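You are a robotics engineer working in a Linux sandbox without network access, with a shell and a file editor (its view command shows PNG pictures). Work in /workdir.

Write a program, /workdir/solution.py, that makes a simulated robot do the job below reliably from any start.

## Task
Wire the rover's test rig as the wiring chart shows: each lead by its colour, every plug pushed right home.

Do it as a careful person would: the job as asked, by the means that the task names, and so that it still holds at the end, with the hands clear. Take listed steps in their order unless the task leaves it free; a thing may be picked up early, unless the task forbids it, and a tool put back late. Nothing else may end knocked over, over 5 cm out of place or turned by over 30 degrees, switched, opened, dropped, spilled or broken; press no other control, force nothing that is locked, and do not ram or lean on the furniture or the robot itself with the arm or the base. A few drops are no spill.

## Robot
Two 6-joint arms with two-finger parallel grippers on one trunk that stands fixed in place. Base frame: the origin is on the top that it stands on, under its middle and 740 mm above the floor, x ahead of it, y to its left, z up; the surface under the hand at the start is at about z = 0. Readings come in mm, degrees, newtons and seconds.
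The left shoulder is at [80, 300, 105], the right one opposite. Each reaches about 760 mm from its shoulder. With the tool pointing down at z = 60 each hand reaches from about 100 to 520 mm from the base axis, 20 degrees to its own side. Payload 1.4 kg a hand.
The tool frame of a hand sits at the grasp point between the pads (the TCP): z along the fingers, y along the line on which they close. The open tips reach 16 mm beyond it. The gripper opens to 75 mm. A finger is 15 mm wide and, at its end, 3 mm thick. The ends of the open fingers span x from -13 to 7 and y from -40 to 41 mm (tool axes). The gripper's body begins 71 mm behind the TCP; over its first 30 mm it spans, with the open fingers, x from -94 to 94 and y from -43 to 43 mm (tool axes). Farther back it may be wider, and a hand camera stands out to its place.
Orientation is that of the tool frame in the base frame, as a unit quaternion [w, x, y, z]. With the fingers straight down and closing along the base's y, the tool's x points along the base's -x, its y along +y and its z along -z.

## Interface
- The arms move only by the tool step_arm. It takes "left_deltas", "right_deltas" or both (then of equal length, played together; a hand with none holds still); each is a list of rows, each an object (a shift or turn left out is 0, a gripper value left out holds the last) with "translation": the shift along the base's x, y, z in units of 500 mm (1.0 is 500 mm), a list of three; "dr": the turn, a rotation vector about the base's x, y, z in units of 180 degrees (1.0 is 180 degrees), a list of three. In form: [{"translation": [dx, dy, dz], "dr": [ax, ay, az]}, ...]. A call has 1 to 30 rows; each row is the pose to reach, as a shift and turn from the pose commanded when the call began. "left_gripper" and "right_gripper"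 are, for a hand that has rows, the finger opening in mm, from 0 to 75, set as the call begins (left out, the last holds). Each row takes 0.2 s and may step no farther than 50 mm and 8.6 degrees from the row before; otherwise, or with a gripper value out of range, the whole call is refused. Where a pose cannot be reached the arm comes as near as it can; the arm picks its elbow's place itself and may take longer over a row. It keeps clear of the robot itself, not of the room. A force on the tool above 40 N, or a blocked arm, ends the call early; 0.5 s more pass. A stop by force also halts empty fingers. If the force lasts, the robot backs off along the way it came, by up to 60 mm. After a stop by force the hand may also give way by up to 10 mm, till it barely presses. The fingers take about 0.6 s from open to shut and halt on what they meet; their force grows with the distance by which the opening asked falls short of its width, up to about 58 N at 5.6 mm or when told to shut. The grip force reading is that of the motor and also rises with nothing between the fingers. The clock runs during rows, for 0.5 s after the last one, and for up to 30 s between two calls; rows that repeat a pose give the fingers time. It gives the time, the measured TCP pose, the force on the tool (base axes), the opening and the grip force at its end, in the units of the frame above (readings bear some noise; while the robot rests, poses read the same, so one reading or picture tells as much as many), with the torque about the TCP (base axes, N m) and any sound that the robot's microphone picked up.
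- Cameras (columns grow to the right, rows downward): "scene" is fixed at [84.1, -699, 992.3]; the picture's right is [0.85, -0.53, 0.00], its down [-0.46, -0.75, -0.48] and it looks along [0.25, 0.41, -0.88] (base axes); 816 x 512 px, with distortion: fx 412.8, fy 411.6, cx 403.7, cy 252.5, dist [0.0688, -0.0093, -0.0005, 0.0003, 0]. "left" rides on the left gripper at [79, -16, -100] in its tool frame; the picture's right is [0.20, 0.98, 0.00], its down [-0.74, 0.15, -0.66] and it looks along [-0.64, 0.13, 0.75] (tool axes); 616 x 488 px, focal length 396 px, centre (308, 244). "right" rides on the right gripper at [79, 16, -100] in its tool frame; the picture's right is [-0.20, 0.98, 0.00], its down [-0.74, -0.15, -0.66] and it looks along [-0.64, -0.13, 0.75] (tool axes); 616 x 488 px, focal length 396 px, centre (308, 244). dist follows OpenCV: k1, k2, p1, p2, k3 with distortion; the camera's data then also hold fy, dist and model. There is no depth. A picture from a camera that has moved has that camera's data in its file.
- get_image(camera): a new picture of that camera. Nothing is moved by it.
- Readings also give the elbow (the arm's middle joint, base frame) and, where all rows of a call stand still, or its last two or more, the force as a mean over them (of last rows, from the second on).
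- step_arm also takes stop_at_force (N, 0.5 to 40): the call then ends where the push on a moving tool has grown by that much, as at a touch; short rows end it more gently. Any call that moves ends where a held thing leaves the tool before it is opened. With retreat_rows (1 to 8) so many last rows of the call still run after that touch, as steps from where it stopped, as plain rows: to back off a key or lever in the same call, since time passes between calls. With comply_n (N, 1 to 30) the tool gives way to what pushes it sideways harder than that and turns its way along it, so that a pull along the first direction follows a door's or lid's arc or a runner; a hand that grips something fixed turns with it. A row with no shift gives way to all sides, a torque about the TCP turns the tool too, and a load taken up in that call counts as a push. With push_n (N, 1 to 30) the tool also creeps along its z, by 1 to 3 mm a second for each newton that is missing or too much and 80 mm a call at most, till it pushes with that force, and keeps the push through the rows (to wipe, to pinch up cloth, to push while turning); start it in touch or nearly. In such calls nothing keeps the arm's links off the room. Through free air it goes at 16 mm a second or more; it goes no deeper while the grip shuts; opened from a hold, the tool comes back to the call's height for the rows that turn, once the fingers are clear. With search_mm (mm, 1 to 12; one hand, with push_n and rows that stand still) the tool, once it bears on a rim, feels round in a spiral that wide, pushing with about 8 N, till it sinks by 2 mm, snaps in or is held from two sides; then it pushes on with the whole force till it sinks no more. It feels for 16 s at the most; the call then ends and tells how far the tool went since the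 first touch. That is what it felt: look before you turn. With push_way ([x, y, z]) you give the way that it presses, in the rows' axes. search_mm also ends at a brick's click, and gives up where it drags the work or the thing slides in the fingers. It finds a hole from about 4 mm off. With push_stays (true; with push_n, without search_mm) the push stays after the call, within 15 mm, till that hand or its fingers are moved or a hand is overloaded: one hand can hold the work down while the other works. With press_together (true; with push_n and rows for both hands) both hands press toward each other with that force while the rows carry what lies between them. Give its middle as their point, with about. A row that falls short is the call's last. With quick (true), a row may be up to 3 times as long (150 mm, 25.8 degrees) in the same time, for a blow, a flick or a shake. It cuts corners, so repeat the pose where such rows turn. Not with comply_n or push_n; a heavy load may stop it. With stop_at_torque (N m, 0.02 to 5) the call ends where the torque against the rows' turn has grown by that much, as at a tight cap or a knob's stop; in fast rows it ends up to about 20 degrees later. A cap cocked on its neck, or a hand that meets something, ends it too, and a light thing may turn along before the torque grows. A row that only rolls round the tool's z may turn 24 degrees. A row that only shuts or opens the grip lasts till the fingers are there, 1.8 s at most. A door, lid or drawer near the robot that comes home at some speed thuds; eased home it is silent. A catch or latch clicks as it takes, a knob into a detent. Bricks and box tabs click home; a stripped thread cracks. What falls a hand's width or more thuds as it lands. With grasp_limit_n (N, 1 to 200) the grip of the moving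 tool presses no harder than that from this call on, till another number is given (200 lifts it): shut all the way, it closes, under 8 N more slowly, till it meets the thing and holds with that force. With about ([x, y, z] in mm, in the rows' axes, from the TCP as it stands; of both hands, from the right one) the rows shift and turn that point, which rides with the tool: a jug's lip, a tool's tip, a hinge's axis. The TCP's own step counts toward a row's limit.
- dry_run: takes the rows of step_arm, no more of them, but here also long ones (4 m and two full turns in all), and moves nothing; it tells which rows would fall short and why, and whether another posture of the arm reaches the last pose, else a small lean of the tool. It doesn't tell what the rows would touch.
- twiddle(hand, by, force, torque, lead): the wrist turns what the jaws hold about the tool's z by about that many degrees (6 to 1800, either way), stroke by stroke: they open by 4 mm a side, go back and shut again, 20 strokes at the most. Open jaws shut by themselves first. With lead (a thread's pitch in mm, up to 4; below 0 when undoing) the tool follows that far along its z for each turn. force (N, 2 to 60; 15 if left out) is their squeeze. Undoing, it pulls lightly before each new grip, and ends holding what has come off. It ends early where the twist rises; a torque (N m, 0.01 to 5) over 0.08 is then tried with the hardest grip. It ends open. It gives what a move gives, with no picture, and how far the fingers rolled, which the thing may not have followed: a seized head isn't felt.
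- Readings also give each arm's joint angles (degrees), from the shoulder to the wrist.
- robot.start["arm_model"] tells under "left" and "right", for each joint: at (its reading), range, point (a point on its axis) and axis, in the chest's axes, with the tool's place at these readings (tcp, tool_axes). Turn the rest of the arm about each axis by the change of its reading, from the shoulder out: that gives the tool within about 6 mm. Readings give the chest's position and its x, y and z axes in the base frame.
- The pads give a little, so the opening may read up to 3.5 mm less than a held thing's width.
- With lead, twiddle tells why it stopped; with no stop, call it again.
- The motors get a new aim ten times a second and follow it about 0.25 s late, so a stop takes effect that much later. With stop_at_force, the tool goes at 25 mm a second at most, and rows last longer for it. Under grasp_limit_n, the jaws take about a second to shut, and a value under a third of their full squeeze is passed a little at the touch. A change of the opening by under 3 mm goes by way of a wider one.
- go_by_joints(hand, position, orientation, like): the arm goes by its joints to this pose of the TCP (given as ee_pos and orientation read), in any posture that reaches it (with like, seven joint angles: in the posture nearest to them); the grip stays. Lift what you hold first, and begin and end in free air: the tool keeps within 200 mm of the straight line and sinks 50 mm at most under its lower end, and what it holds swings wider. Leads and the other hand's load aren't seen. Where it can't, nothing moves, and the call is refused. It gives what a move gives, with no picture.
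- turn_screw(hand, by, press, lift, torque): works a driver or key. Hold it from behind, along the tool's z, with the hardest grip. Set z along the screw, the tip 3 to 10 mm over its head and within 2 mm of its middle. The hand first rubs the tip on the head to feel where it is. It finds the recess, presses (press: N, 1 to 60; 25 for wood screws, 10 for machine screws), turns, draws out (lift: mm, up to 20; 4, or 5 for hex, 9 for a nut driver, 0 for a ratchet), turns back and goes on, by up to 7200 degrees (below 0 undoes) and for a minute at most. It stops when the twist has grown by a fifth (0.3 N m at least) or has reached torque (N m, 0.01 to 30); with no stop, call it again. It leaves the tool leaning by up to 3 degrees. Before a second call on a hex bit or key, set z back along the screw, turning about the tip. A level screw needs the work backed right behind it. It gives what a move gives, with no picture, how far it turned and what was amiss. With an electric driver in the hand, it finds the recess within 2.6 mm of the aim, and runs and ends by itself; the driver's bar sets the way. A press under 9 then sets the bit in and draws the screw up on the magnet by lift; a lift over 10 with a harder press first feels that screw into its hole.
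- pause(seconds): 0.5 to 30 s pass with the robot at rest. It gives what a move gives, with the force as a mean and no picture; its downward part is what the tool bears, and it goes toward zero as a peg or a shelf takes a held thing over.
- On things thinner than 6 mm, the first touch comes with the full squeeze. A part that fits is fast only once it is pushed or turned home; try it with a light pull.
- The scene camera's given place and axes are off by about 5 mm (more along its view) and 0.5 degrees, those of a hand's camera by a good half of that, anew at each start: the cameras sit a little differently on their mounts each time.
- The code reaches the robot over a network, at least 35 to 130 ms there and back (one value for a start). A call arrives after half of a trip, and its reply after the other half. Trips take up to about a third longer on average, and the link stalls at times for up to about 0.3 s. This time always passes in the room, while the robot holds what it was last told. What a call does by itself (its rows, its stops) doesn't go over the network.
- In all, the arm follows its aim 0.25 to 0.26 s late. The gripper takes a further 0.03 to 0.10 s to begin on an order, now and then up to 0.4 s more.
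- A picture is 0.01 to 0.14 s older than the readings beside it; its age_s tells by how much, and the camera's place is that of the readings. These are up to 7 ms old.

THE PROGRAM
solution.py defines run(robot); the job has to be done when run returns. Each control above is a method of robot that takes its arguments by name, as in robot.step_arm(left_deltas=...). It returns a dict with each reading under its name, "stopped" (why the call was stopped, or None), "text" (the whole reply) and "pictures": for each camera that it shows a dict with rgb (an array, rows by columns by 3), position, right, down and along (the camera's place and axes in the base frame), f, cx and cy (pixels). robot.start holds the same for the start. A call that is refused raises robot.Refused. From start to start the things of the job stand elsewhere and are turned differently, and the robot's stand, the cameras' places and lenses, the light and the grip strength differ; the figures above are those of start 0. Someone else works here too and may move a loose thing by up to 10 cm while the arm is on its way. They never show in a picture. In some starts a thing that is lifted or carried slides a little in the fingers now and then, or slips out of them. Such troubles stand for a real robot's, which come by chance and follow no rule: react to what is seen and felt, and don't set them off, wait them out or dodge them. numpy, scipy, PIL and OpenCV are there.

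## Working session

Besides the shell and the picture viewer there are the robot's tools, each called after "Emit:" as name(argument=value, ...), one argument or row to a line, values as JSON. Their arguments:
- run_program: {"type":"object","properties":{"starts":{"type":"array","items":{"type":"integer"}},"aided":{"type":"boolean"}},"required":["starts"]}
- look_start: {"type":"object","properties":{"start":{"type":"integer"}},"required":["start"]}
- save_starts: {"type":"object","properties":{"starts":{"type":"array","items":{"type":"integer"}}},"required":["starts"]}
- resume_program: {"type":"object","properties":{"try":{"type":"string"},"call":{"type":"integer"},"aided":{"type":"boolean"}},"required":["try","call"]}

Start 0 reads:
time: 0.0
left_ee_pos: [398.5, 293.8, 113.0]
left_orientation: [-0.004, -0.002, 1.0, -0.006]
left_contact_force: [-0.9, -0.3, -0.6]
left_ft_torque: [-0.04, 0.0, -0.02]
left_gripper_width: 75.0
left_finger_force: 0.0
left_joint angles: [0.6, 25.1, 0.0, 76.7, 78.6, 89.3, 0.8]
left_elbow: [193.9, 298.6, 343.4]
right_ee_pos: [199.0, -520.6, 121.9]
right_orientation: [-0.007, 0.008, 1.0, 0.002]
right_contact_force: [-0.1, 0.2, -0.7]
right_ft_torque: [0.02, -0.01, -0.04]
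right_gripper_width: 75.4
right_finger_force: 0.0
right_joint angles: [-50.2, 3.9, 0.0, 101.4, 75.3, 90.4, -49.3]
right_elbow: [86.2, -332.7, 368.7]
chest position: [-0.0, 0.2, 104.9]
chest axes: [[1.0, 0.0, 0.0], [0.0, 1.0, 0.0], [0.0, 0.0, 1.0]]
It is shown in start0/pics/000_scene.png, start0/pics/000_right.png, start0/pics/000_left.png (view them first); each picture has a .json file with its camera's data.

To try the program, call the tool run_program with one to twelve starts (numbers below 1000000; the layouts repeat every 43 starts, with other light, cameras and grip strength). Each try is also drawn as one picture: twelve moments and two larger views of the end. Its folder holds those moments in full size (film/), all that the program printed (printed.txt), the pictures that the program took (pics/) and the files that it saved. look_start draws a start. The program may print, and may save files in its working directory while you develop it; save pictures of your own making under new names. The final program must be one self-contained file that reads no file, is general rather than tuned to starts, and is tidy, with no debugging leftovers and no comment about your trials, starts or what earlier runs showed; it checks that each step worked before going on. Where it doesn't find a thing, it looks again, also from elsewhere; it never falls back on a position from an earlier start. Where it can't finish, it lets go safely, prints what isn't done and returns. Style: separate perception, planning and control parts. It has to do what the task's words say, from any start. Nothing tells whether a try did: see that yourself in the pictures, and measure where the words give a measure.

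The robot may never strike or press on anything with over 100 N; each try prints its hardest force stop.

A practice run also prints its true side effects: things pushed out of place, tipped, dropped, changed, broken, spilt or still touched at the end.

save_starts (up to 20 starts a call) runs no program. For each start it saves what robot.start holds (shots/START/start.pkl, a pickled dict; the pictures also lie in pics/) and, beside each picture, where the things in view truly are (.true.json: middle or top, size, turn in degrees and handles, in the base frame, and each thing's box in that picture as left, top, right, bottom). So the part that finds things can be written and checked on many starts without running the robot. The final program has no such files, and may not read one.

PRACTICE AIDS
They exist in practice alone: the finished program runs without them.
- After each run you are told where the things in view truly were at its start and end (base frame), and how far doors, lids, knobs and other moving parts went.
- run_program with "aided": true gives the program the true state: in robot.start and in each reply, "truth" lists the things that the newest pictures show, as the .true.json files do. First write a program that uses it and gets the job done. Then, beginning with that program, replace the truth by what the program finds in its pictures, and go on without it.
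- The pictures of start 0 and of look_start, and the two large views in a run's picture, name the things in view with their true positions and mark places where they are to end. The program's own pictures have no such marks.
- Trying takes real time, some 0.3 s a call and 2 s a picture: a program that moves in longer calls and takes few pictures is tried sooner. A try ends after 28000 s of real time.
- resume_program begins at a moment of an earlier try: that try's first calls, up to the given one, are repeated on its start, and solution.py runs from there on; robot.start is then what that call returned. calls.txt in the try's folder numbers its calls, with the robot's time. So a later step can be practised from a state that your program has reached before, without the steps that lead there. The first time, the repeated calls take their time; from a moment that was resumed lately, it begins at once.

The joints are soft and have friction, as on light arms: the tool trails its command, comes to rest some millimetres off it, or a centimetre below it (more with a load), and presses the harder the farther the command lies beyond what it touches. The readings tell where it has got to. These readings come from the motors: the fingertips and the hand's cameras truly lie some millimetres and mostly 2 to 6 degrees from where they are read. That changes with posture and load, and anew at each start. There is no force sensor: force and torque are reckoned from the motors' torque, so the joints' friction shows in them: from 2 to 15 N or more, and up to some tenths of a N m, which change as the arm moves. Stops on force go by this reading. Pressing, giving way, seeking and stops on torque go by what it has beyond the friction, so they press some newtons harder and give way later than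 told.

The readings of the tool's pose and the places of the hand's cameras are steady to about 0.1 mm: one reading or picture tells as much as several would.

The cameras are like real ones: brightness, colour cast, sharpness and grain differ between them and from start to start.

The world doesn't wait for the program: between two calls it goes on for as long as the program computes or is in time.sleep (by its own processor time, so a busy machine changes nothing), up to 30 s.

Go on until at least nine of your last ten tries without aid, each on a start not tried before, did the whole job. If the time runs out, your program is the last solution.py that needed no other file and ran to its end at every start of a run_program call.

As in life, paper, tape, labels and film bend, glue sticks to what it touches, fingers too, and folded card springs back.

```bash
cd /workdir; ls -laR . | head -50; for f in start0/pics/*.json; do echo $f; cat $f; echo; done; nproc; free -g; python3 -V
```

```text
.:
total 16
drwxr-xr-x  4 agent agent 4096 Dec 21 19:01 .
drwxr-xr-x 22 root  root  4096 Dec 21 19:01 ..
drwxr-xr-x  2 agent agent 4096 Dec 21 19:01 pics
drwxr-xr-x  3 agent agent 4096 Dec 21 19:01 start0

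./pics:
total 8
drwxr-xr-x 2 agent agent 4096 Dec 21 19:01 .
drwxr-xr-x 4 agent agent 4096 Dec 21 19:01 ..

./start0:
total 12
drwxr-xr-x 3 agent agent 4096 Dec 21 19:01 .
drwxr-xr-x 4 agent agent 4096 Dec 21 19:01 ..
drwxr-xr-x 2 agent agent 4096 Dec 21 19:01 pics

./start0/pics:
total 1180
drwxr-xr-x 2 agent agent   4096 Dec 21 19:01 .
drwxr-xr-x 3 agent agent   4096 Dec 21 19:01 ..
-rw-r--r-- 1 agent agent    196 Jan  1  1970 000_left.json
-rw-r--r-- 1 agent agent 327681 Jan  1  1970 000_left.png
-rw-r--r-- 1 agent agent    197 Jan  1  1970 000_right.json
-rw-r--r-- 1 agent agent 323094 Jan  1  1970 000_right.png
-rw-r--r-- 1 agent agent    273 Jan  1  1970 000_scene.json
-rw-r--r-- 1 agent agent 528754 Jan  1  1970 000_scene.png
start0/pics/000_left.json
{"position": [320.3, 277.4, 213.6], "right": [-0.2061, 0.9784, -0.0107], "down": [0.7417, 0.1633, 0.6506], "along": [0.6384, 0.1261, -0.7594], "f": 396.5, "cx": 308.0, "cy": 244.0, "age_s": 0.072}
start0/pics/000_right.json
{"position": [122.9, -504.3, 223.5], "right": [0.2187, 0.9758, 0.0007], "down": [0.7441, -0.1673, 0.6468], "along": [0.6313, -0.1409, -0.7626], "f": 396.5, "cx": 308.0, "cy": 244.0, "age_s": 0.087}
start0/pics/000_scene.json
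{"position": [84.1, -699.0, 992.3], "right": [0.8499, -0.5269, 0.0], "down": [-0.4621, -0.7454, -0.4806], "along": [0.2532, 0.4085, -0.877], "f": 412.8, "cx": 403.7, "cy": 252.5, "fy": 411.6, "dist": [0.0688, -0.0093, -0.0005, 0.0003, 0], "model": "radial", "age_s": 0.087}
2
               total        used        free      shared  buff/cache   available
Mem:               3           0           3           0           0           3
Swap:              0           0           0
Python 3.13.15
```

View /workdir/start0/pics/000_scene.png

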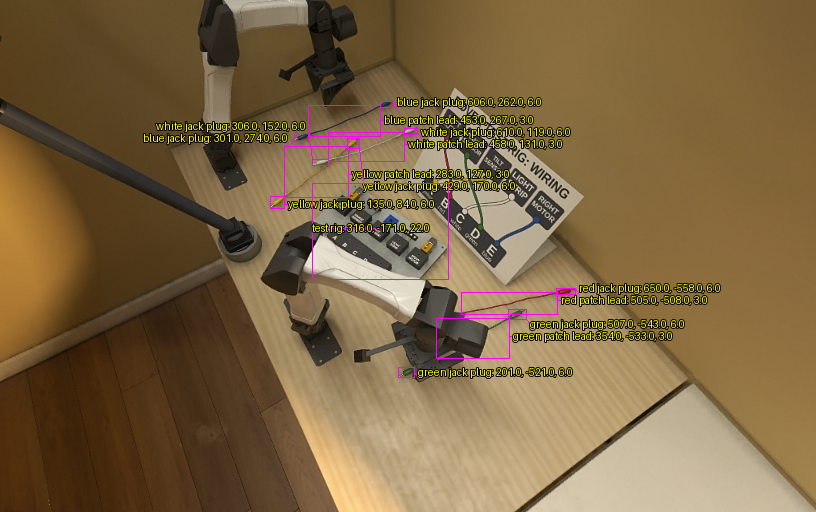

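View /workdir/start0/pics/000_right.png

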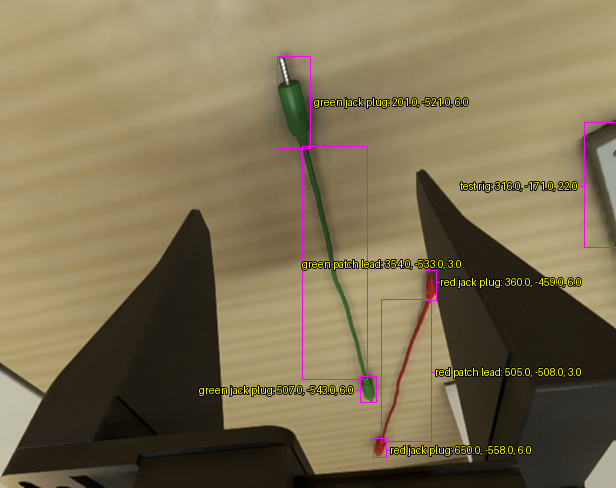

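View /workdir/start0/pics/000_left.png

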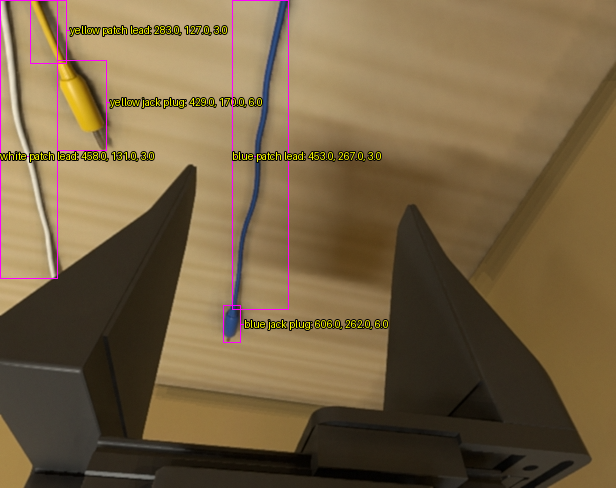

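Emit:
save_starts(
  starts=[0,1,2,3,4,5,6,7,8,9,10,11,12,13,14,15,16,17,18,19],
)

```text
shots/0: start.pkl, pics/000_scene.true.json, pics/000_right.true.json, pics/000_left.true.json
shots/1: start.pkl, pics/000_scene.true.json, pics/000_right.true.json, pics/000_left.true.json
shots/2: start.pkl, pics/000_scene.true.json, pics/000_right.true.json, pics/000_left.true.json
shots/3: start.pkl, pics/000_scene.true.json, pics/000_right.true.json, pics/000_left.true.json
shots/4: start.pkl, pics/000_scene.true.json, pics/000_right.true.json, pics/000_left.true.json
shots/5: start.pkl, pics/000_scene.true.json, pics/000_right.true.json, pics/000_left.true.json
shots/6: start.pkl, pics/000_scene.true.json, pics/000_right.true.json, pics/000_left.true.json
shots/7: start.pkl, pics/000_scene.true.json, pics/000_right.true.json, pics/000_left.true.json
shots/8: start.pkl, pics/000_scene.true.json, pics/000_right.true.json, pics/000_left.true.json
shots/9: start.pkl, pics/000_scene.true.json, pics/000_right.true.json, pics/000_left.true.json
shots/10: start.pkl, pics/000_scene.true.json, pics/000_right.true.json, pics/000_left.true.json
shots/11: start.pkl, pics/000_scene.true.json, pics/000_right.true.json, pics/000_left.true.json
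shots/12: start.pkl, pics/000_scene.true.json, pics/000_right.true.json, pics/000_left.true.json
shots/13: start.pkl, pics/000_scene.true.json, pics/000_right.true.json, pics/000_left.true.json
shots/14: start.pkl, pics/000_scene.true.json, pics/000_right.true.json, pics/000_left.true.json
shots/15: start.pkl, pics/000_scene.true.json, pics/000_right.true.json, pics/000_left.true.json
shots/16: start.pkl, pics/000_scene.true.json, pics/000_right.true.json, pics/000_left.true.json
shots/17: start.pkl, pics/000_scene.true.json, pics/000_right.true.json, pics/000_left.true.json
shots/18: start.pkl, pics/000_scene.true.json, pics/000_right.true.json, pics/000_left.true.json
shots/19: start.pkl, pics/000_scene.true.json, pics/000_right.true.json, pics/000_left.true.json
```

```bash
cd /workdir; ls -la shots/0 shots/0/pics; cat shots/0/pics/000_scene.true.json; echo; python3 -c "
import pickle,pprint
d=pickle.load(open('shots/0/start.pkl','rb'))
for k,v in d.items():
    if k=='pictures':
        for c,p in v.items(): print(c,{a:(b.shape if a=='rgb' else b) for a,b in p.items()})
    else: print(k, end=': '); pprint.pprint(v,width=200)
"; pip list 2>/dev/null
```

```text
shots/0:
total 3004
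drwxr-xr-x  3 agent agent    4096 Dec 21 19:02 .
drwxr-xr-x 22 agent agent    4096 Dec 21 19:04 ..
drwxr-xr-x  2 agent agent    4096 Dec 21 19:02 pics
-rw-r--r--  1 agent agent 3061834 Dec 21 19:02 start.pkl

shots/0/pics:
total 1212
drwxr-xr-x 2 agent agent   4096 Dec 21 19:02 .
drwxr-xr-x 3 agent agent   4096 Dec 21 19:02 ..
-rw-r--r-- 1 agent agent    196 Jan  1  1970 000_left.json
-rw-r--r-- 1 agent agent 337483 Jan  1  1970 000_left.png
-rw-r--r-- 1 agent agent   2583 Jan  1  1970 000_left.true.json
-rw-r--r-- 1 agent agent    197 Jan  1  1970 000_right.json
-rw-r--r-- 1 agent agent 328332 Jan  1  1970 000_right.png
-rw-r--r-- 1 agent agent   2654 Jan  1  1970 000_right.true.json
-rw-r--r-- 1 agent agent    273 Jan  1  1970 000_scene.json
-rw-r--r-- 1 agent agent 535525 Jan  1  1970 000_scene.png
-rw-r--r-- 1 agent agent   2887 Jan  1  1970 000_scene.true.json
{"time_s": 0.0, "things": [{"name": "yellow patch lead", "centre": [283.0, 127.0, 3.0], "corners": [[158.0, 91.0, 6.0], [158.0, 91.0, 6.0], [407.0, 164.0, 6.0], [407.0, 164.0, 6.0]], "top_z": 6.0, "box": [284, 146, 348, 197]}, {"name": "yellow jack plug", "centre": [135.0, 84.0, 6.0], "size": [12.0, 12.0, 50.0], "yaw": -74.0, "tilt": 90, "foot_top_z": [-1.0, 13.0], "box": [270, 196, 284, 208]}, {"name": "yellow jack plug", "centre": [429.0, 170.0, 6.0], "size": [12.0, 12.0, 50.0], "yaw": -74.0, "tilt": 90, "foot_top_z": [-1.0, 13.0], "box": [347, 138, 359, 148]}, {"name": "red patch lead", "centre": [505.0, -508.0, 3.0], "corners": [[382.0, -467.0, 6.0], [628.0, -551.0, 6.0], [628.0, -551.0, 6.0], [382.0, -467.0, 6.0]], "top_z": 6.0, "box": [461, 292, 557, 314]}, {"name": "red jack plug", "centre": [360.0, -459.0, 6.0], "size": [12.0, 12.0, 50.0], "yaw": -109.0, "tilt": 90, "foot_top_z": [-1.0, 13.0]}, {"name":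 "red jack plug", "centre": [650.0, -558.0, 6.0], "size": [12.0, 12.0, 50.0], "yaw": -109.0, "tilt": 90, "foot_top_z": [-1.0, 13.0], "box": [556, 288, 575, 294]}, {"name": "white patch lead", "centre": [458.0, 131.0, 3.0], "corners": [[329.0, 148.0, 6.0], [587.0, 121.0, 6.0], [587.0, 121.0, 6.0], [329.0, 148.0, 6.0]], "top_z": 6.0, "box": [328, 132, 404, 161]}, {"name": "white jack plug", "centre": [306.0, 152.0, 6.0], "size": [12.0, 12.0, 50.0], "yaw": -100.0, "tilt": 90, "foot_top_z": [-1.0, 13.0], "box": [312, 159, 328, 165]}, {"name": "white jack plug", "centre": [610.0, 119.0, 6.0], "size": [12.0, 12.0, 50.0], "yaw": -93.0, "tilt": 90, "foot_top_z": [-1.0, 13.0], "box": [404, 128, 417, 134]}, {"name": "green patch lead", "centre": [354.0, -533.0, 3.0], "corners": [[224.0, -523.0, 6.0], [484.0, -541.0, 6.0], [484.0, -541.0, 6.0], [224.0, -523.0, 6.0]], "top_z": 6.0, "box": [436, 318, 509, 358]}, {"name": "green jack plug", "centre": [201.0, -521.0, 6.0], "size": [12.0, 12.0, 50.0], "yaw": -94.0, "tilt": 90, "foot_top_z": [-1.0, 13.0], "box": [398, 367, 414, 377]}, {"name": "green jack plug", "centre": [507.0, -543.0, 6.0], "size": [12.0, 12.0, 50.0], "yaw": -94.0, "tilt": 90, "foot_top_z": [-1.0, 13.0], "box": [508, 309, 526, 319]}, {"name": "blue patch lead", "centre": [453.0, 267.0, 3.0], "corners": [[324.0, 273.0, 6.0], [583.0, 263.0, 6.0], [583.0, 263.0, 6.0], [324.0, 273.0, 6.0]], "top_z": 6.0, "box": [308, 105, 380, 136]}, {"name": "blue jack plug", "centre": [301.0, 274.0, 6.0], "size": [12.0, 12.0, 50.0], "yaw": -92.0, "tilt": 90, "foot_top_z": [-1.0, 13.0], "box": [294, 133, 309, 141]}, {"name": "blue jack plug", "centre": [606.0, 262.0, 6.0], "size": [12.0, 12.0, 50.0], "yaw": -92.0, "tilt": 90, "foot_top_z": [-1.0, 13.0], "box": [380, 101, 393, 107]}, {"name":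 "test rig", "centre": [316.0, -171.0, 22.0], "size": [340.0, 200.0, 43.0], "yaw": -71.0, "tilt": 0, "foot_top_z": [0.0, 43.0], "box": [312, 183, 448, 279]}]}
stopped: None
text: ('time: 0.0\n'
 'left_ee_pos: [398.5, 293.8, 113.0]\n'
 'left_orientation: [-0.004, -0.002, 1.0, -0.006]\n'
 'left_contact_force: [-0.9, -0.3, -0.6]\n'
 'left_ft_torque: [-0.04, 0.0, -0.02]\n'
 'left_gripper_width: 75.0\n'
 'left_finger_force: 0.0\n'
 'left_joint angles: [0.6, 25.1, 0.0, 76.7, 78.6, 89.3, 0.8]\n'
 'left_elbow: [193.9, 298.6, 343.4]\n'
 'right_ee_pos: [199.0, -520.6, 121.9]\n'
 'right_orientation: [-0.007, 0.008, 1.0, 0.002]\n'
 'right_contact_force: [-0.1, 0.2, -0.7]\n'
 'right_ft_torque: [0.02, -0.01, -0.04]\n'
 'right_gripper_width: 75.4\n'
 'right_finger_force: 0.0\n'
 'right_joint angles: [-50.2, 3.9, 0.0, 101.4, 75.3, 90.4, -49.3]\n'
 'right_elbow: [86.2, -332.7, 368.7]\n'
 'chest position: [-0.0, 0.2, 104.9]\n'
 'chest axes: [[1.0, 0.0, 0.0], [0.0, 1.0, 0.0], [0.0, 0.0, 1.0]]')
time: 0.0
left_ee_pos: [398.5, 293.8, 113.0]
left_orientation: [-0.004, -0.002, 1.0, -0.006]
left_contact_force: [-0.9, -0.3, -0.6]
left_ft_torque: [-0.04, 0.0, -0.02]
left_gripper_width: 75.0
left_finger_force: 0.0
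left_joint angles: [0.6, 25.1, 0.0, 76.7, 78.6, 89.3, 0.8]
left_elbow: [193.9, 298.6, 343.4]
right_ee_pos: [199.0, -520.6, 121.9]
right_orientation: [-0.007, 0.008, 1.0, 0.002]
right_contact_force: [-0.1, 0.2, -0.7]
right_ft_torque: [0.02, -0.01, -0.04]
right_gripper_width: 75.4
right_finger_force: 0.0
right_joint angles: [-50.2, 3.9, 0.0, 101.4, 75.3, 90.4, -49.3]
right_elbow: [86.2, -332.7, 368.7]
chest position: [-0.0, 0.2, 104.9]
chest axes: [[1.0, 0.0, 0.0], [0.0, 1.0, 0.0], [0.0, 0.0, 1.0]]
scene {'position': array([  84.1, -699. ,  992.3]), 'right': array([ 0.8499, -0.5269,  0.    ]), 'down': array([-0.4621, -0.7454, -0.4806]), 'along': array([ 0.2532,  0.4085, -0.877 ]), 'f': 412.8, 'cx': 403.7, 'cy': 252.5, 'fy': 411.6, 'dist': array([ 0.0688, -0.0093, -0.0005,  0.0003,  0.    ]), 'model': 'radial', 'age_s': 0.087, 'rgb': (512, 816, 3)}
right {'position': array([ 122.9, -504.3,  223.5]), 'right': array([2.187e-01, 9.758e-01, 7.000e-04]), 'down': array([ 0.7441, -0.1673,  0.6468]), 'along': array([ 0.6313, -0.1409, -0.7626]), 'f': 396.5, 'cx': 308.0, 'cy': 244.0, 'age_s': 0.087, 'rgb': (488, 616, 3)}
left {'position': array([320.3, 277.4, 213.6]), 'right': array([-0.2061,  0.9784, -0.0107]), 'down': array([0.7417, 0.1633, 0.6506]), 'along': array([ 0.6384,  0.1261, -0.7594]), 'f': 396.5, 'cx': 308.0, 'cy': 244.0, 'age_s': 0.072, 'rgb': (488, 616, 3)}
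arm_model: {'left': {'at': [0.62, 25.08, 0.0, 76.66, 78.62, 89.34, 0.85],
          'axis': [[0.0, 0.0, -1.0], [0.0109, 0.9999, 0.0], [0.0, 0.0, 0.0], [0.0109, 0.9999, 0.0], [0.0109, 0.9999, 0.0], [0.9999, -0.0109, -0.0062], [0.0063, 0.0114, 0.9999]],
          'point': [[60.0, 300.0, -40.9], [80.0, 299.8, 0.0], [80.0, 299.8, 0.0], [191.9, 298.5, 239.1], [444.0, 295.8, 248.0], [483.0, 295.4, 173.8], [443.3, 295.4, 138.7]],
          'range': [[-148.0, 173.0], [-88.0, 118.0], [0.0, 0.0], [2.0, 175.0], [-88.0, 88.0], [2.0, 178.0], [-118.0, 118.0]],
          'slides': [False, False, False, False, False, False, False],
          'tcp': [398.5, 293.8, 8.0],
          'tool_axes': [[-1.0, -0.0039, 0.0064], [-0.004, 0.9999, -0.0114], [-0.0063, -0.0114, -0.9999]]},
 'right': {'at': [-50.16, 3.91, 0.0, 101.44, 75.35, 90.44, -49.26],
           'axis': [[0.0, 0.0, 1.0], [0.7678, 0.6407, 0.0], [0.0, 0.0, 0.0], [0.7678, 0.6407, 0.0], [0.7678, 0.6407, 0.0], [-0.6407, 0.7677, 0.0121], [-0.0137, 0.0043, -0.9999]],
           'point': [[60.0, -300.0, -40.9], [72.8, -315.3, 0.0], [72.8, -315.3, 0.0], [84.4, -329.2, 263.4], [245.9, -522.8, 256.4], [270.6, -552.4, 182.0], [244.8, -521.9, 147.1]],
           'range': [[-148.0, 173.0], [-88.0, 118.0], [0.0, 0.0], [2.0, 175.0], [-88.0, 88.0], [2.0, 178.0], [-118.0, 118.0]],
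           'slides': [False, False, False, False, False, False, False],
           'tcp': [199.1, -520.7, 16.8],
           'tool_axes': [[-0.9998, 0.0156, 0.0138], [0.0156, 0.9999, 0.0041], [-0.0137, 0.0043, -0.9999]]}}
```

Emit:
save_starts(
  starts=[20,21,22,23,24,25,26,27,28,29,30,31,32,33,34,35,36,37,38,39],
)

```text
shots/20: start.pkl, pics/000_scene.true.json, pics/000_right.true.json, pics/000_left.true.json
shots/21: start.pkl, pics/000_scene.true.json, pics/000_right.true.json, pics/000_left.true.json
shots/22: start.pkl, pics/000_scene.true.json, pics/000_right.true.json, pics/000_left.true.json
shots/23: start.pkl, pics/000_scene.true.json, pics/000_right.true.json, pics/000_left.true.json
shots/24: start.pkl, pics/000_scene.true.json, pics/000_right.true.json, pics/000_left.true.json
shots/25: start.pkl, pics/000_scene.true.json, pics/000_right.true.json, pics/000_left.true.json
shots/26: start.pkl, pics/000_scene.true.json, pics/000_right.true.json, pics/000_left.true.json
shots/27: start.pkl, pics/000_scene.true.json, pics/000_right.true.json, pics/000_left.true.json
shots/28: start.pkl, pics/000_scene.true.json, pics/000_right.true.json, pics/000_left.true.json
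shots/29: start.pkl, pics/000_scene.true.json, pics/000_right.true.json, pics/000_left.true.json
shots/30: start.pkl, pics/000_scene.true.json, pics/000_right.true.json, pics/000_left.true.json
shots/31: start.pkl, pics/000_scene.true.json, pics/000_right.true.json, pics/000_left.true.json
shots/32: start.pkl, pics/000_scene.true.json, pics/000_right.true.json, pics/000_left.true.json
shots/33: start.pkl, pics/000_scene.true.json, pics/000_right.true.json, pics/000_left.true.json
shots/34: start.pkl, pics/000_scene.true.json, pics/000_right.true.json, pics/000_left.true.json
shots/35: start.pkl, pics/000_scene.true.json, pics/000_right.true.json, pics/000_left.true.json
shots/36: start.pkl, pics/000_scene.true.json, pics/000_right.true.json, pics/000_left.true.json
shots/37: start.pkl, pics/000_scene.true.json, pics/000_right.true.json, pics/000_left.true.json
shots/38: start.pkl, pics/000_scene.true.json, pics/000_right.true.json, pics/000_left.true.json
shots/39: start.pkl, pics/000_scene.true.json, pics/000_right.true.json, pics/000_left.true.json
```

Emit:
save_starts(
  starts=[40,41,42],
)

```text
shots/40: start.pkl, pics/000_scene.true.json, pics/000_right.true.json, pics/000_left.true.json
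shots/41: start.pkl, pics/000_scene.true.json, pics/000_right.true.json, pics/000_left.true.json
shots/42: start.pkl, pics/000_scene.true.json, pics/000_right.true.json, pics/000_left.true.json
```

```bash
cd /workdir; mkdir -p v; cat > mont.py <<'E'
import sys,cv2,numpy as np
def mont(ims,cols,out):
    h=max(i.shape[0] for i in ims);w=max(i.shape[1] for i in ims)
    rows=(len(ims)+cols-1)//cols
    M=np.zeros((rows*h,cols*w,3),np.uint8)
    for k,i in enumerate(ims):
        M[k//cols*h:k//cols*h+i.shape[0],k%cols*w:k%cols*w+i.shape[1]]=i
    cv2.imwrite(out,M)
E
python3 -c "
from mont import *
for b in range(0,43,6):
    ims=[]
    for s in range(b,min(b+6,43)):
        i=cv2.imread(f'shots/{s}/pics/000_scene.png'); cv2.putText(i,str(s),(5,25),0,0.8,(0,255,255),2); ims.append(i)
    mont(ims,2,f'v/sc{b}.png')
i=cv2.imread('shots/0/pics/000_scene.png')[70:300,290:600]
cv2.imwrite('v/z.png',cv2.resize(i,None,fx=4,fy=4,interpolation=cv2.INTER_CUBIC))
"; python3 -c "import numpy,scipy,cv2,PIL;print(numpy.__version__,scipy.__version__,cv2.__version__,PIL.__version__)"; python3 -c "import matplotlib" ; python3 -c "import torch"; python3 -c "import sklearn"; fc-list | head; find / -name "*.ttf" 2>/dev/null | head
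```

```text
2.3.5 1.16.1 4.12.0 12.3.0
  File "<string>", line 1, in <module>
    import matplotlib
ModuleNotFoundError: No module named 'matplotlib'
Traceback (most recent call last):
  File "<string>", line 1, in <module>
    import torch
ModuleNotFoundError: No module named 'torch'
Traceback (most recent call last):
  File "<string>", line 1, in <module>
    import sklearn
ModuleNotFoundError: No module named 'sklearn'
bash: fc-list: command not found
```

View /workdir/v/z.png

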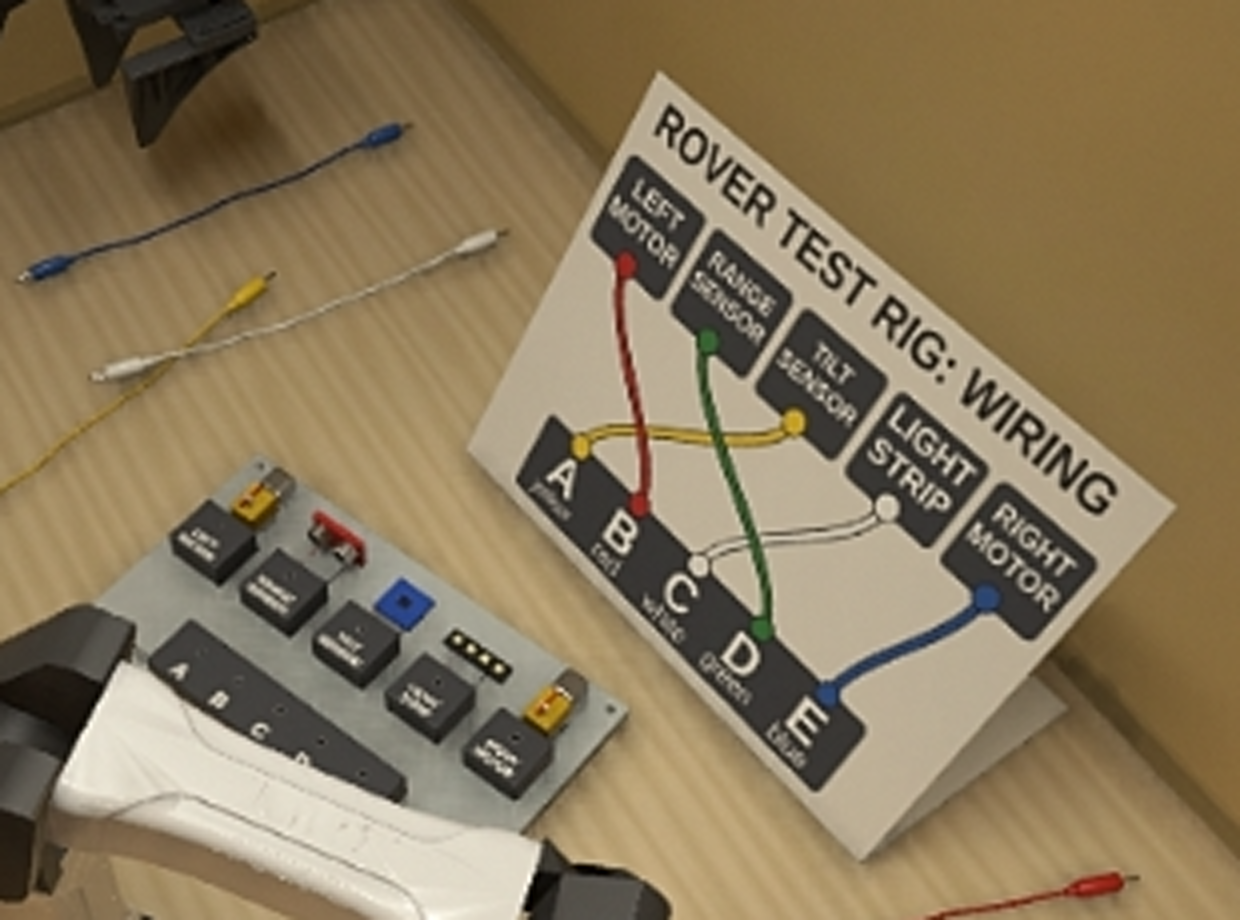

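View /workdir/v/sc0.png

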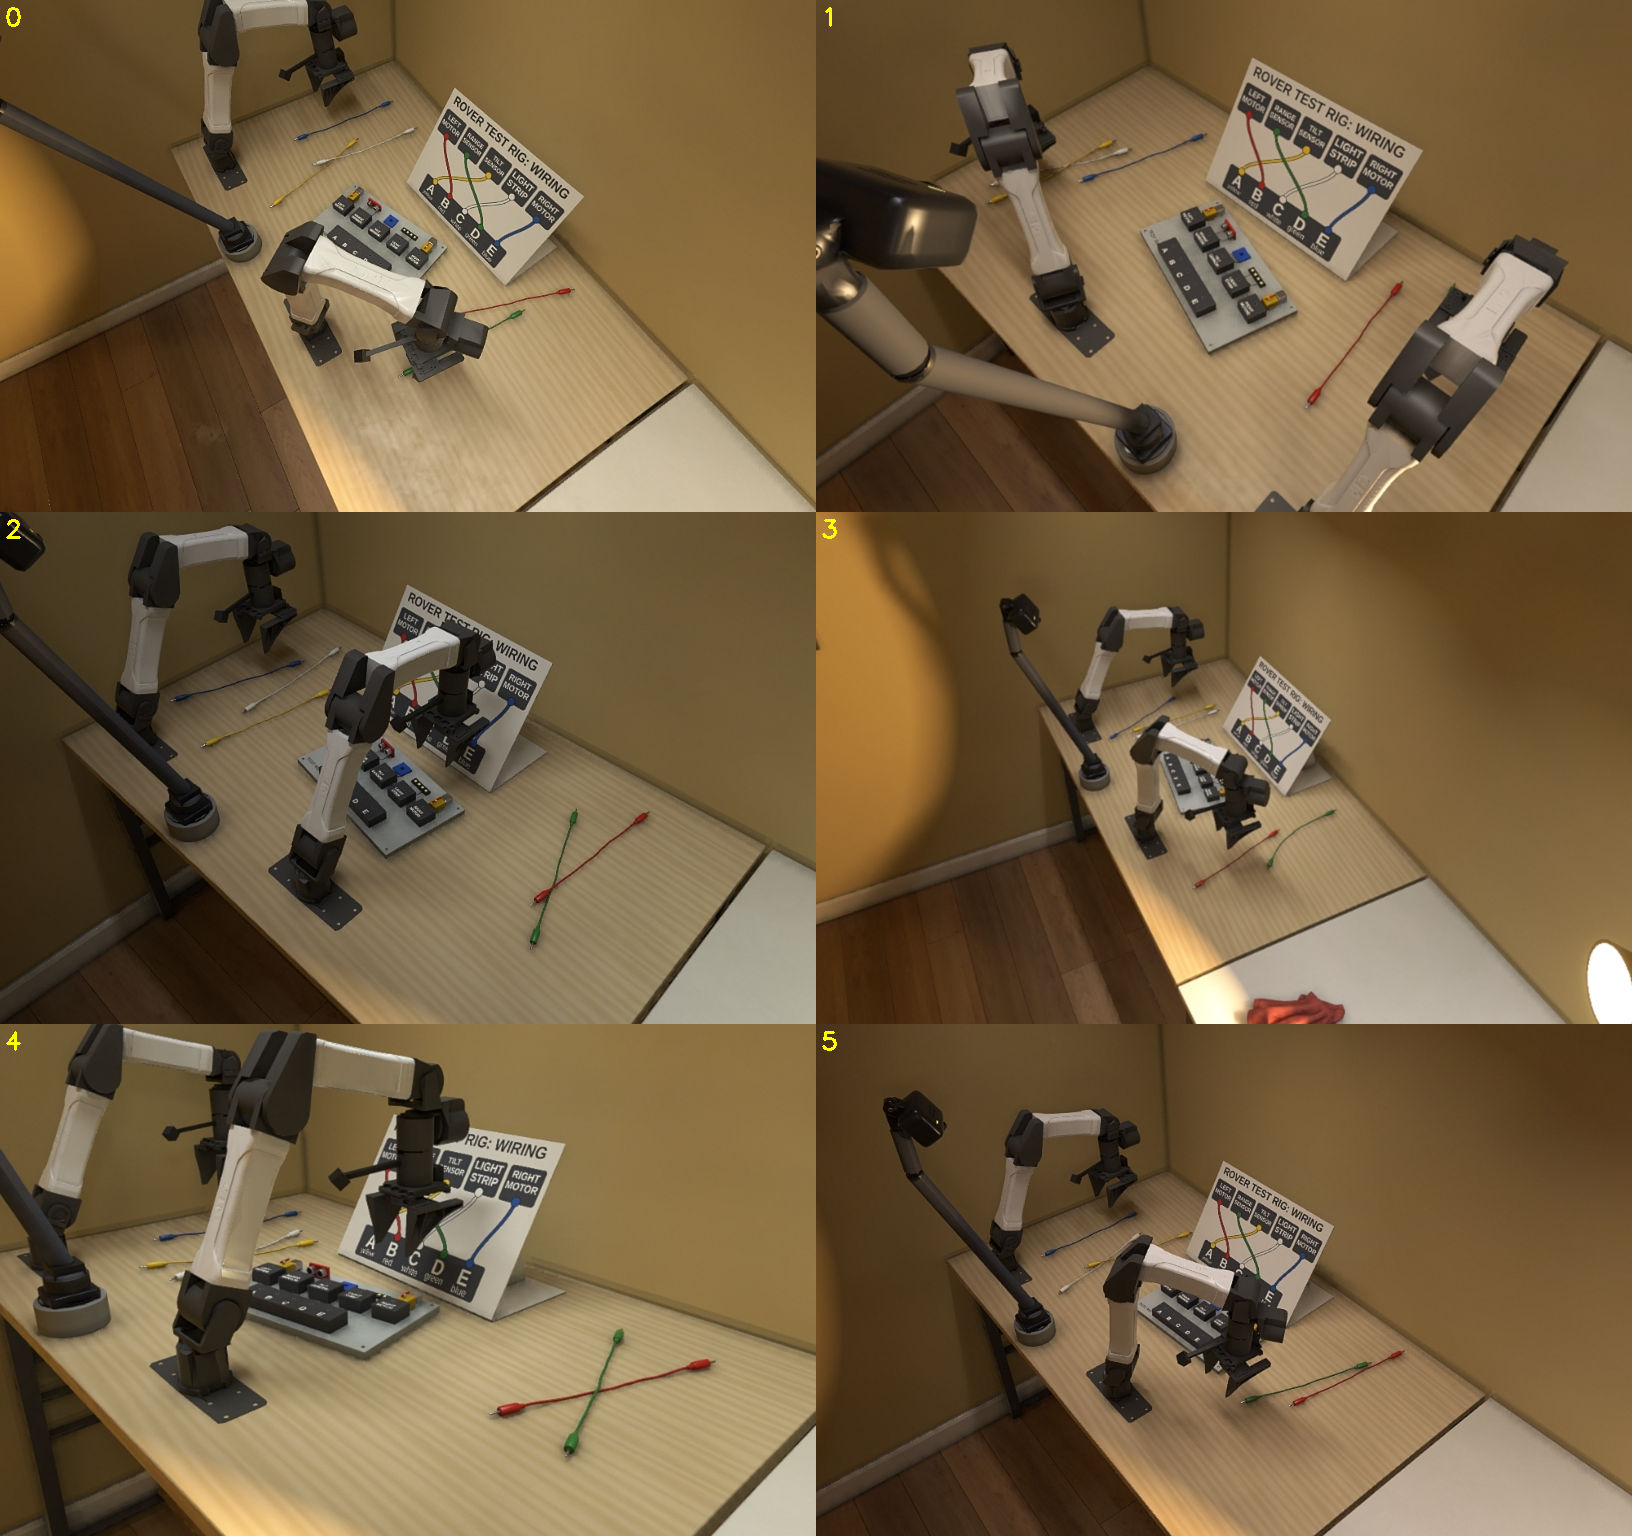

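View /workdir/v/sc6.png

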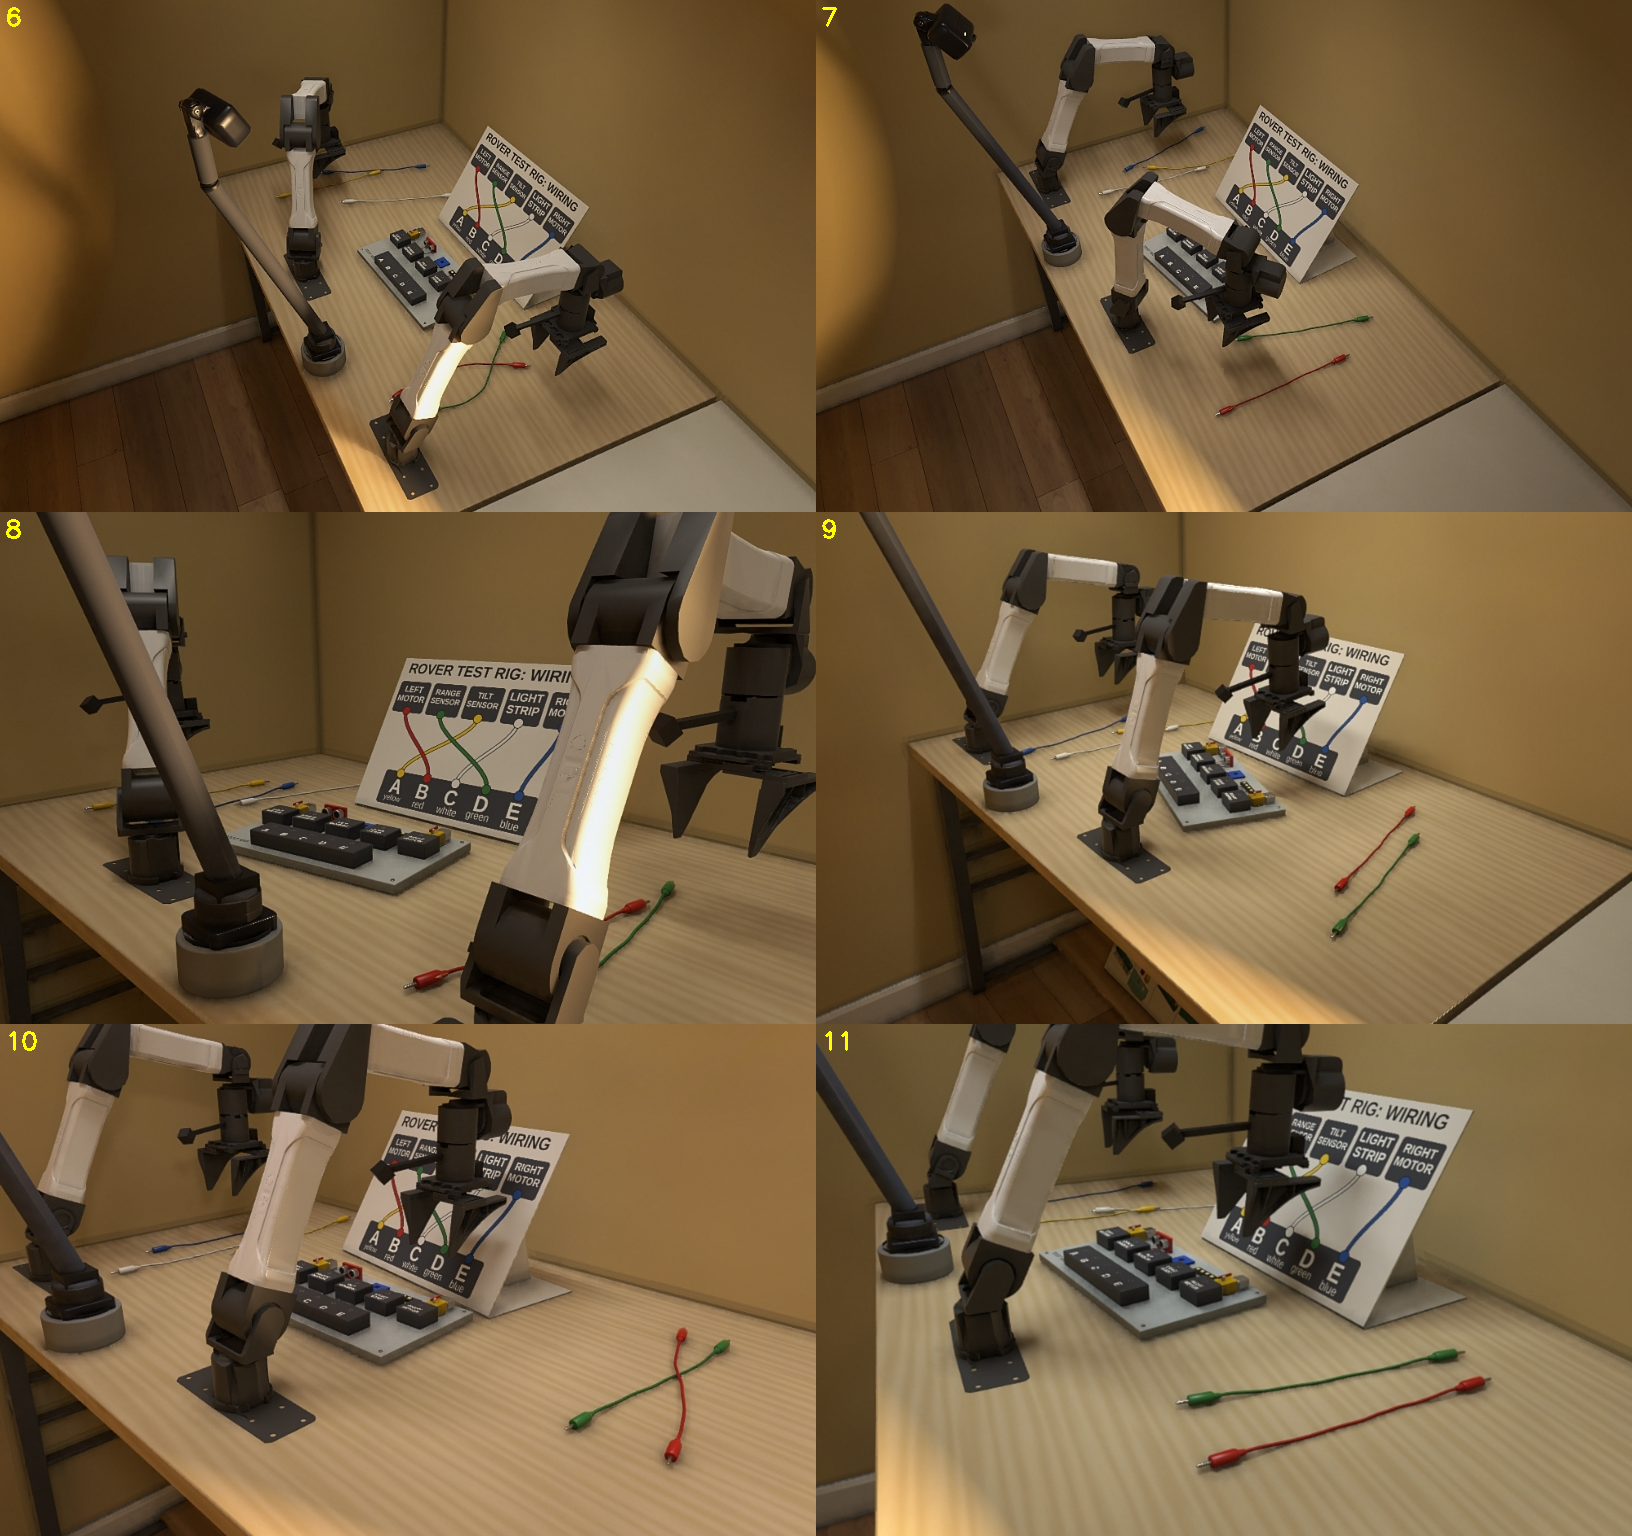

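View /workdir/v/sc12.png

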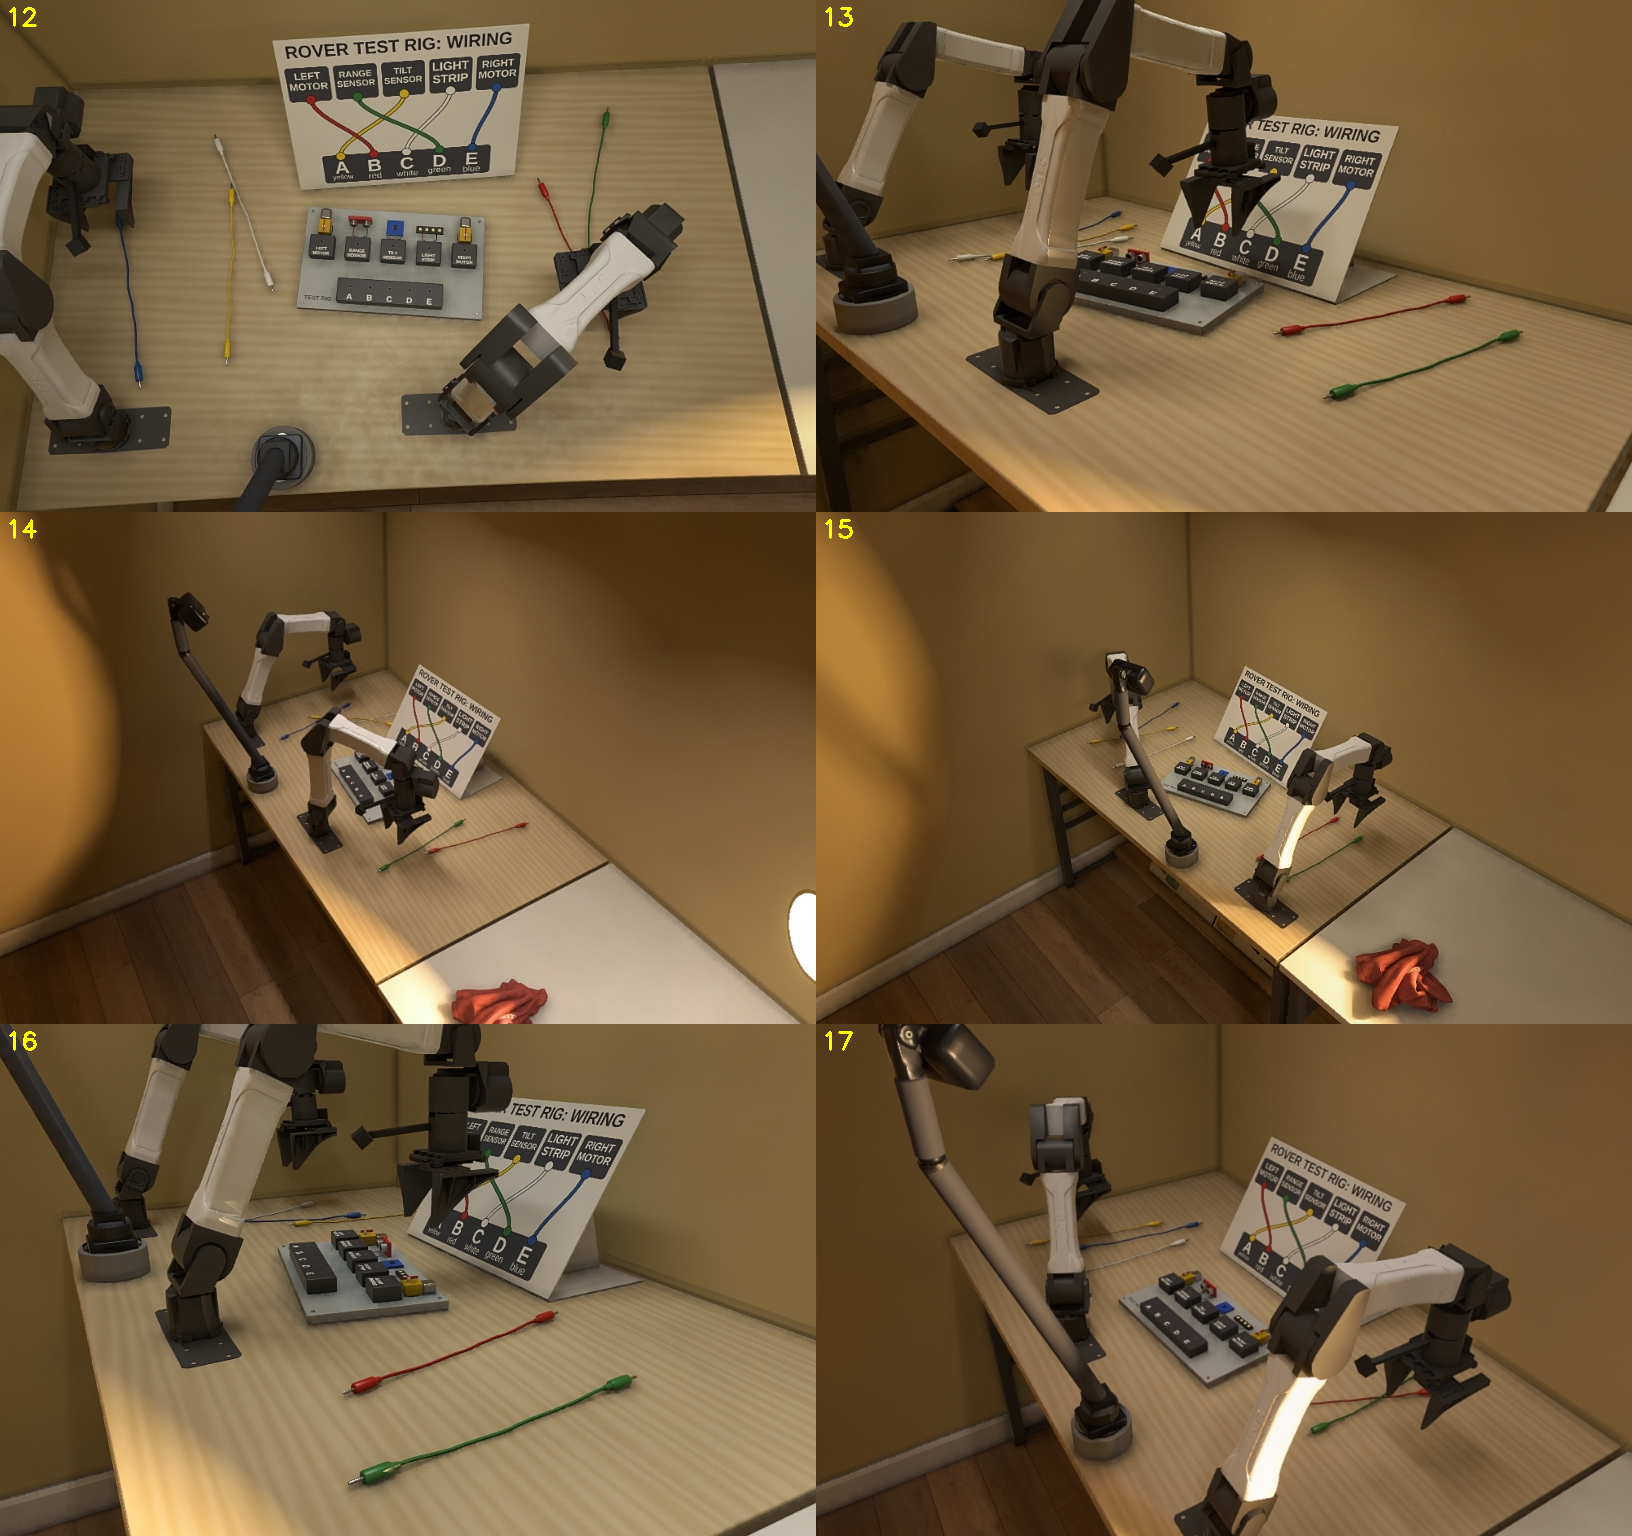

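```bash
cd /workdir; cat > lay.py <<'E'
import json,pickle,numpy as np,cv2
from mont import mont
ims=[]
C={'red':(0,0,220),'green':(0,150,0),'blue':(220,80,0),'yellow':(0,200,230),'white':(255,255,255)}
for s in range(43):
    T={}
    for c in ['scene','left','right']:
        for t in json.load(open(f'shots/{s}/pics/000_{c}.true.json'))['things']:
            T[(t['name'],tuple(t['centre']))]=t
    d=pickle.load(open(f'shots/{s}/start.pkl','rb'))
    im=np.full((200,330,3),120,np.uint8)
    P=lambda p:(int(150-p[1]/5),int(180-p[0]/5))
    rig=None
    for t in T.values():
        n=t['name'].split()[0]
        if n in C and 'plug' in t['name']:
            a=np.radians(t['yaw']+90);v=np.array([np.cos(a),np.sin(a),0])*25;c=np.array(t['centre'])
            cv2.line(im,P(c-v),P(c+v),C[n],3)
        elif n in C:
            if 'corners' in t: cv2.polylines(im,[np.array([P(p) for p in t['corners']])],True,C[n],1)
        else:
            if n=='test': rig=t
            else: print(t)
            a=np.radians(t['yaw']);u=np.array([np.cos(a),np.sin(a),0])*t['size'][0]/2;v=np.array([-np.sin(a),np.cos(a),0])*t['size'][1]/2;c=np.array(t['centre'])
            cv2.polylines(im,[np.array([P(c+u+v),P(c+u-v),P(c-u-v),P(c-u+v)])],True,(0,0,0),1)
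    for h in ['left','right']:
        cv2.circle(im,P(d['arm_model'][h]['point'][0]),5,(0,0,0),-1)
    cv2.putText(im,str(s),(5,15),0,0.5,(0,255,255),1)
    cv2.rectangle(im,(0,0),(329,199),(0,0,0),1)
    ims.append(im)
    sc=d['pictures']['scene']
    print(s,rig['centre'],rig['size'],rig['yaw'],len(T),sc['position'],sc['f'],d['pictures']['left']['f'],d['pictures']['right']['f'],d['left_ee_pos'],d['right_ee_pos'],d['chest position'],d['arm_model']['left']['point'][0])
mont(ims,5,'v/lay.png')
E
python3 lay.py
```

```text
0 [316.0, -171.0, 22.0] [340.0, 200.0, 43.0] -71.0 16 [  84.1 -699.   992.3] 412.8 396.5 396.5 [398.5, 293.8, 113.0] [199.0, -520.6, 121.9] [-0.0, 0.2, 104.9] [60.0, 300.0, -40.9]Traceback (most recent call last):
  File "/workdir/lay.py", line 32, in <module>
    print(s,rig['centre'],rig['size'],rig['yaw'],len(T),sc['position'],sc['f'],d['pictures']['left']['f'],d['pictures']['right']['f'],d['left_ee_pos'],d['right_ee_pos'],d['chest position'],d['arm_model']['left']['point'][0])
            ~~~^^^^^^^^^^
TypeError: 'NoneType' object is not subscriptable
```

View /workdir/v/lay.png

```text
The path /workdir/v/lay.png does not exist. Please provide a valid path.
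```

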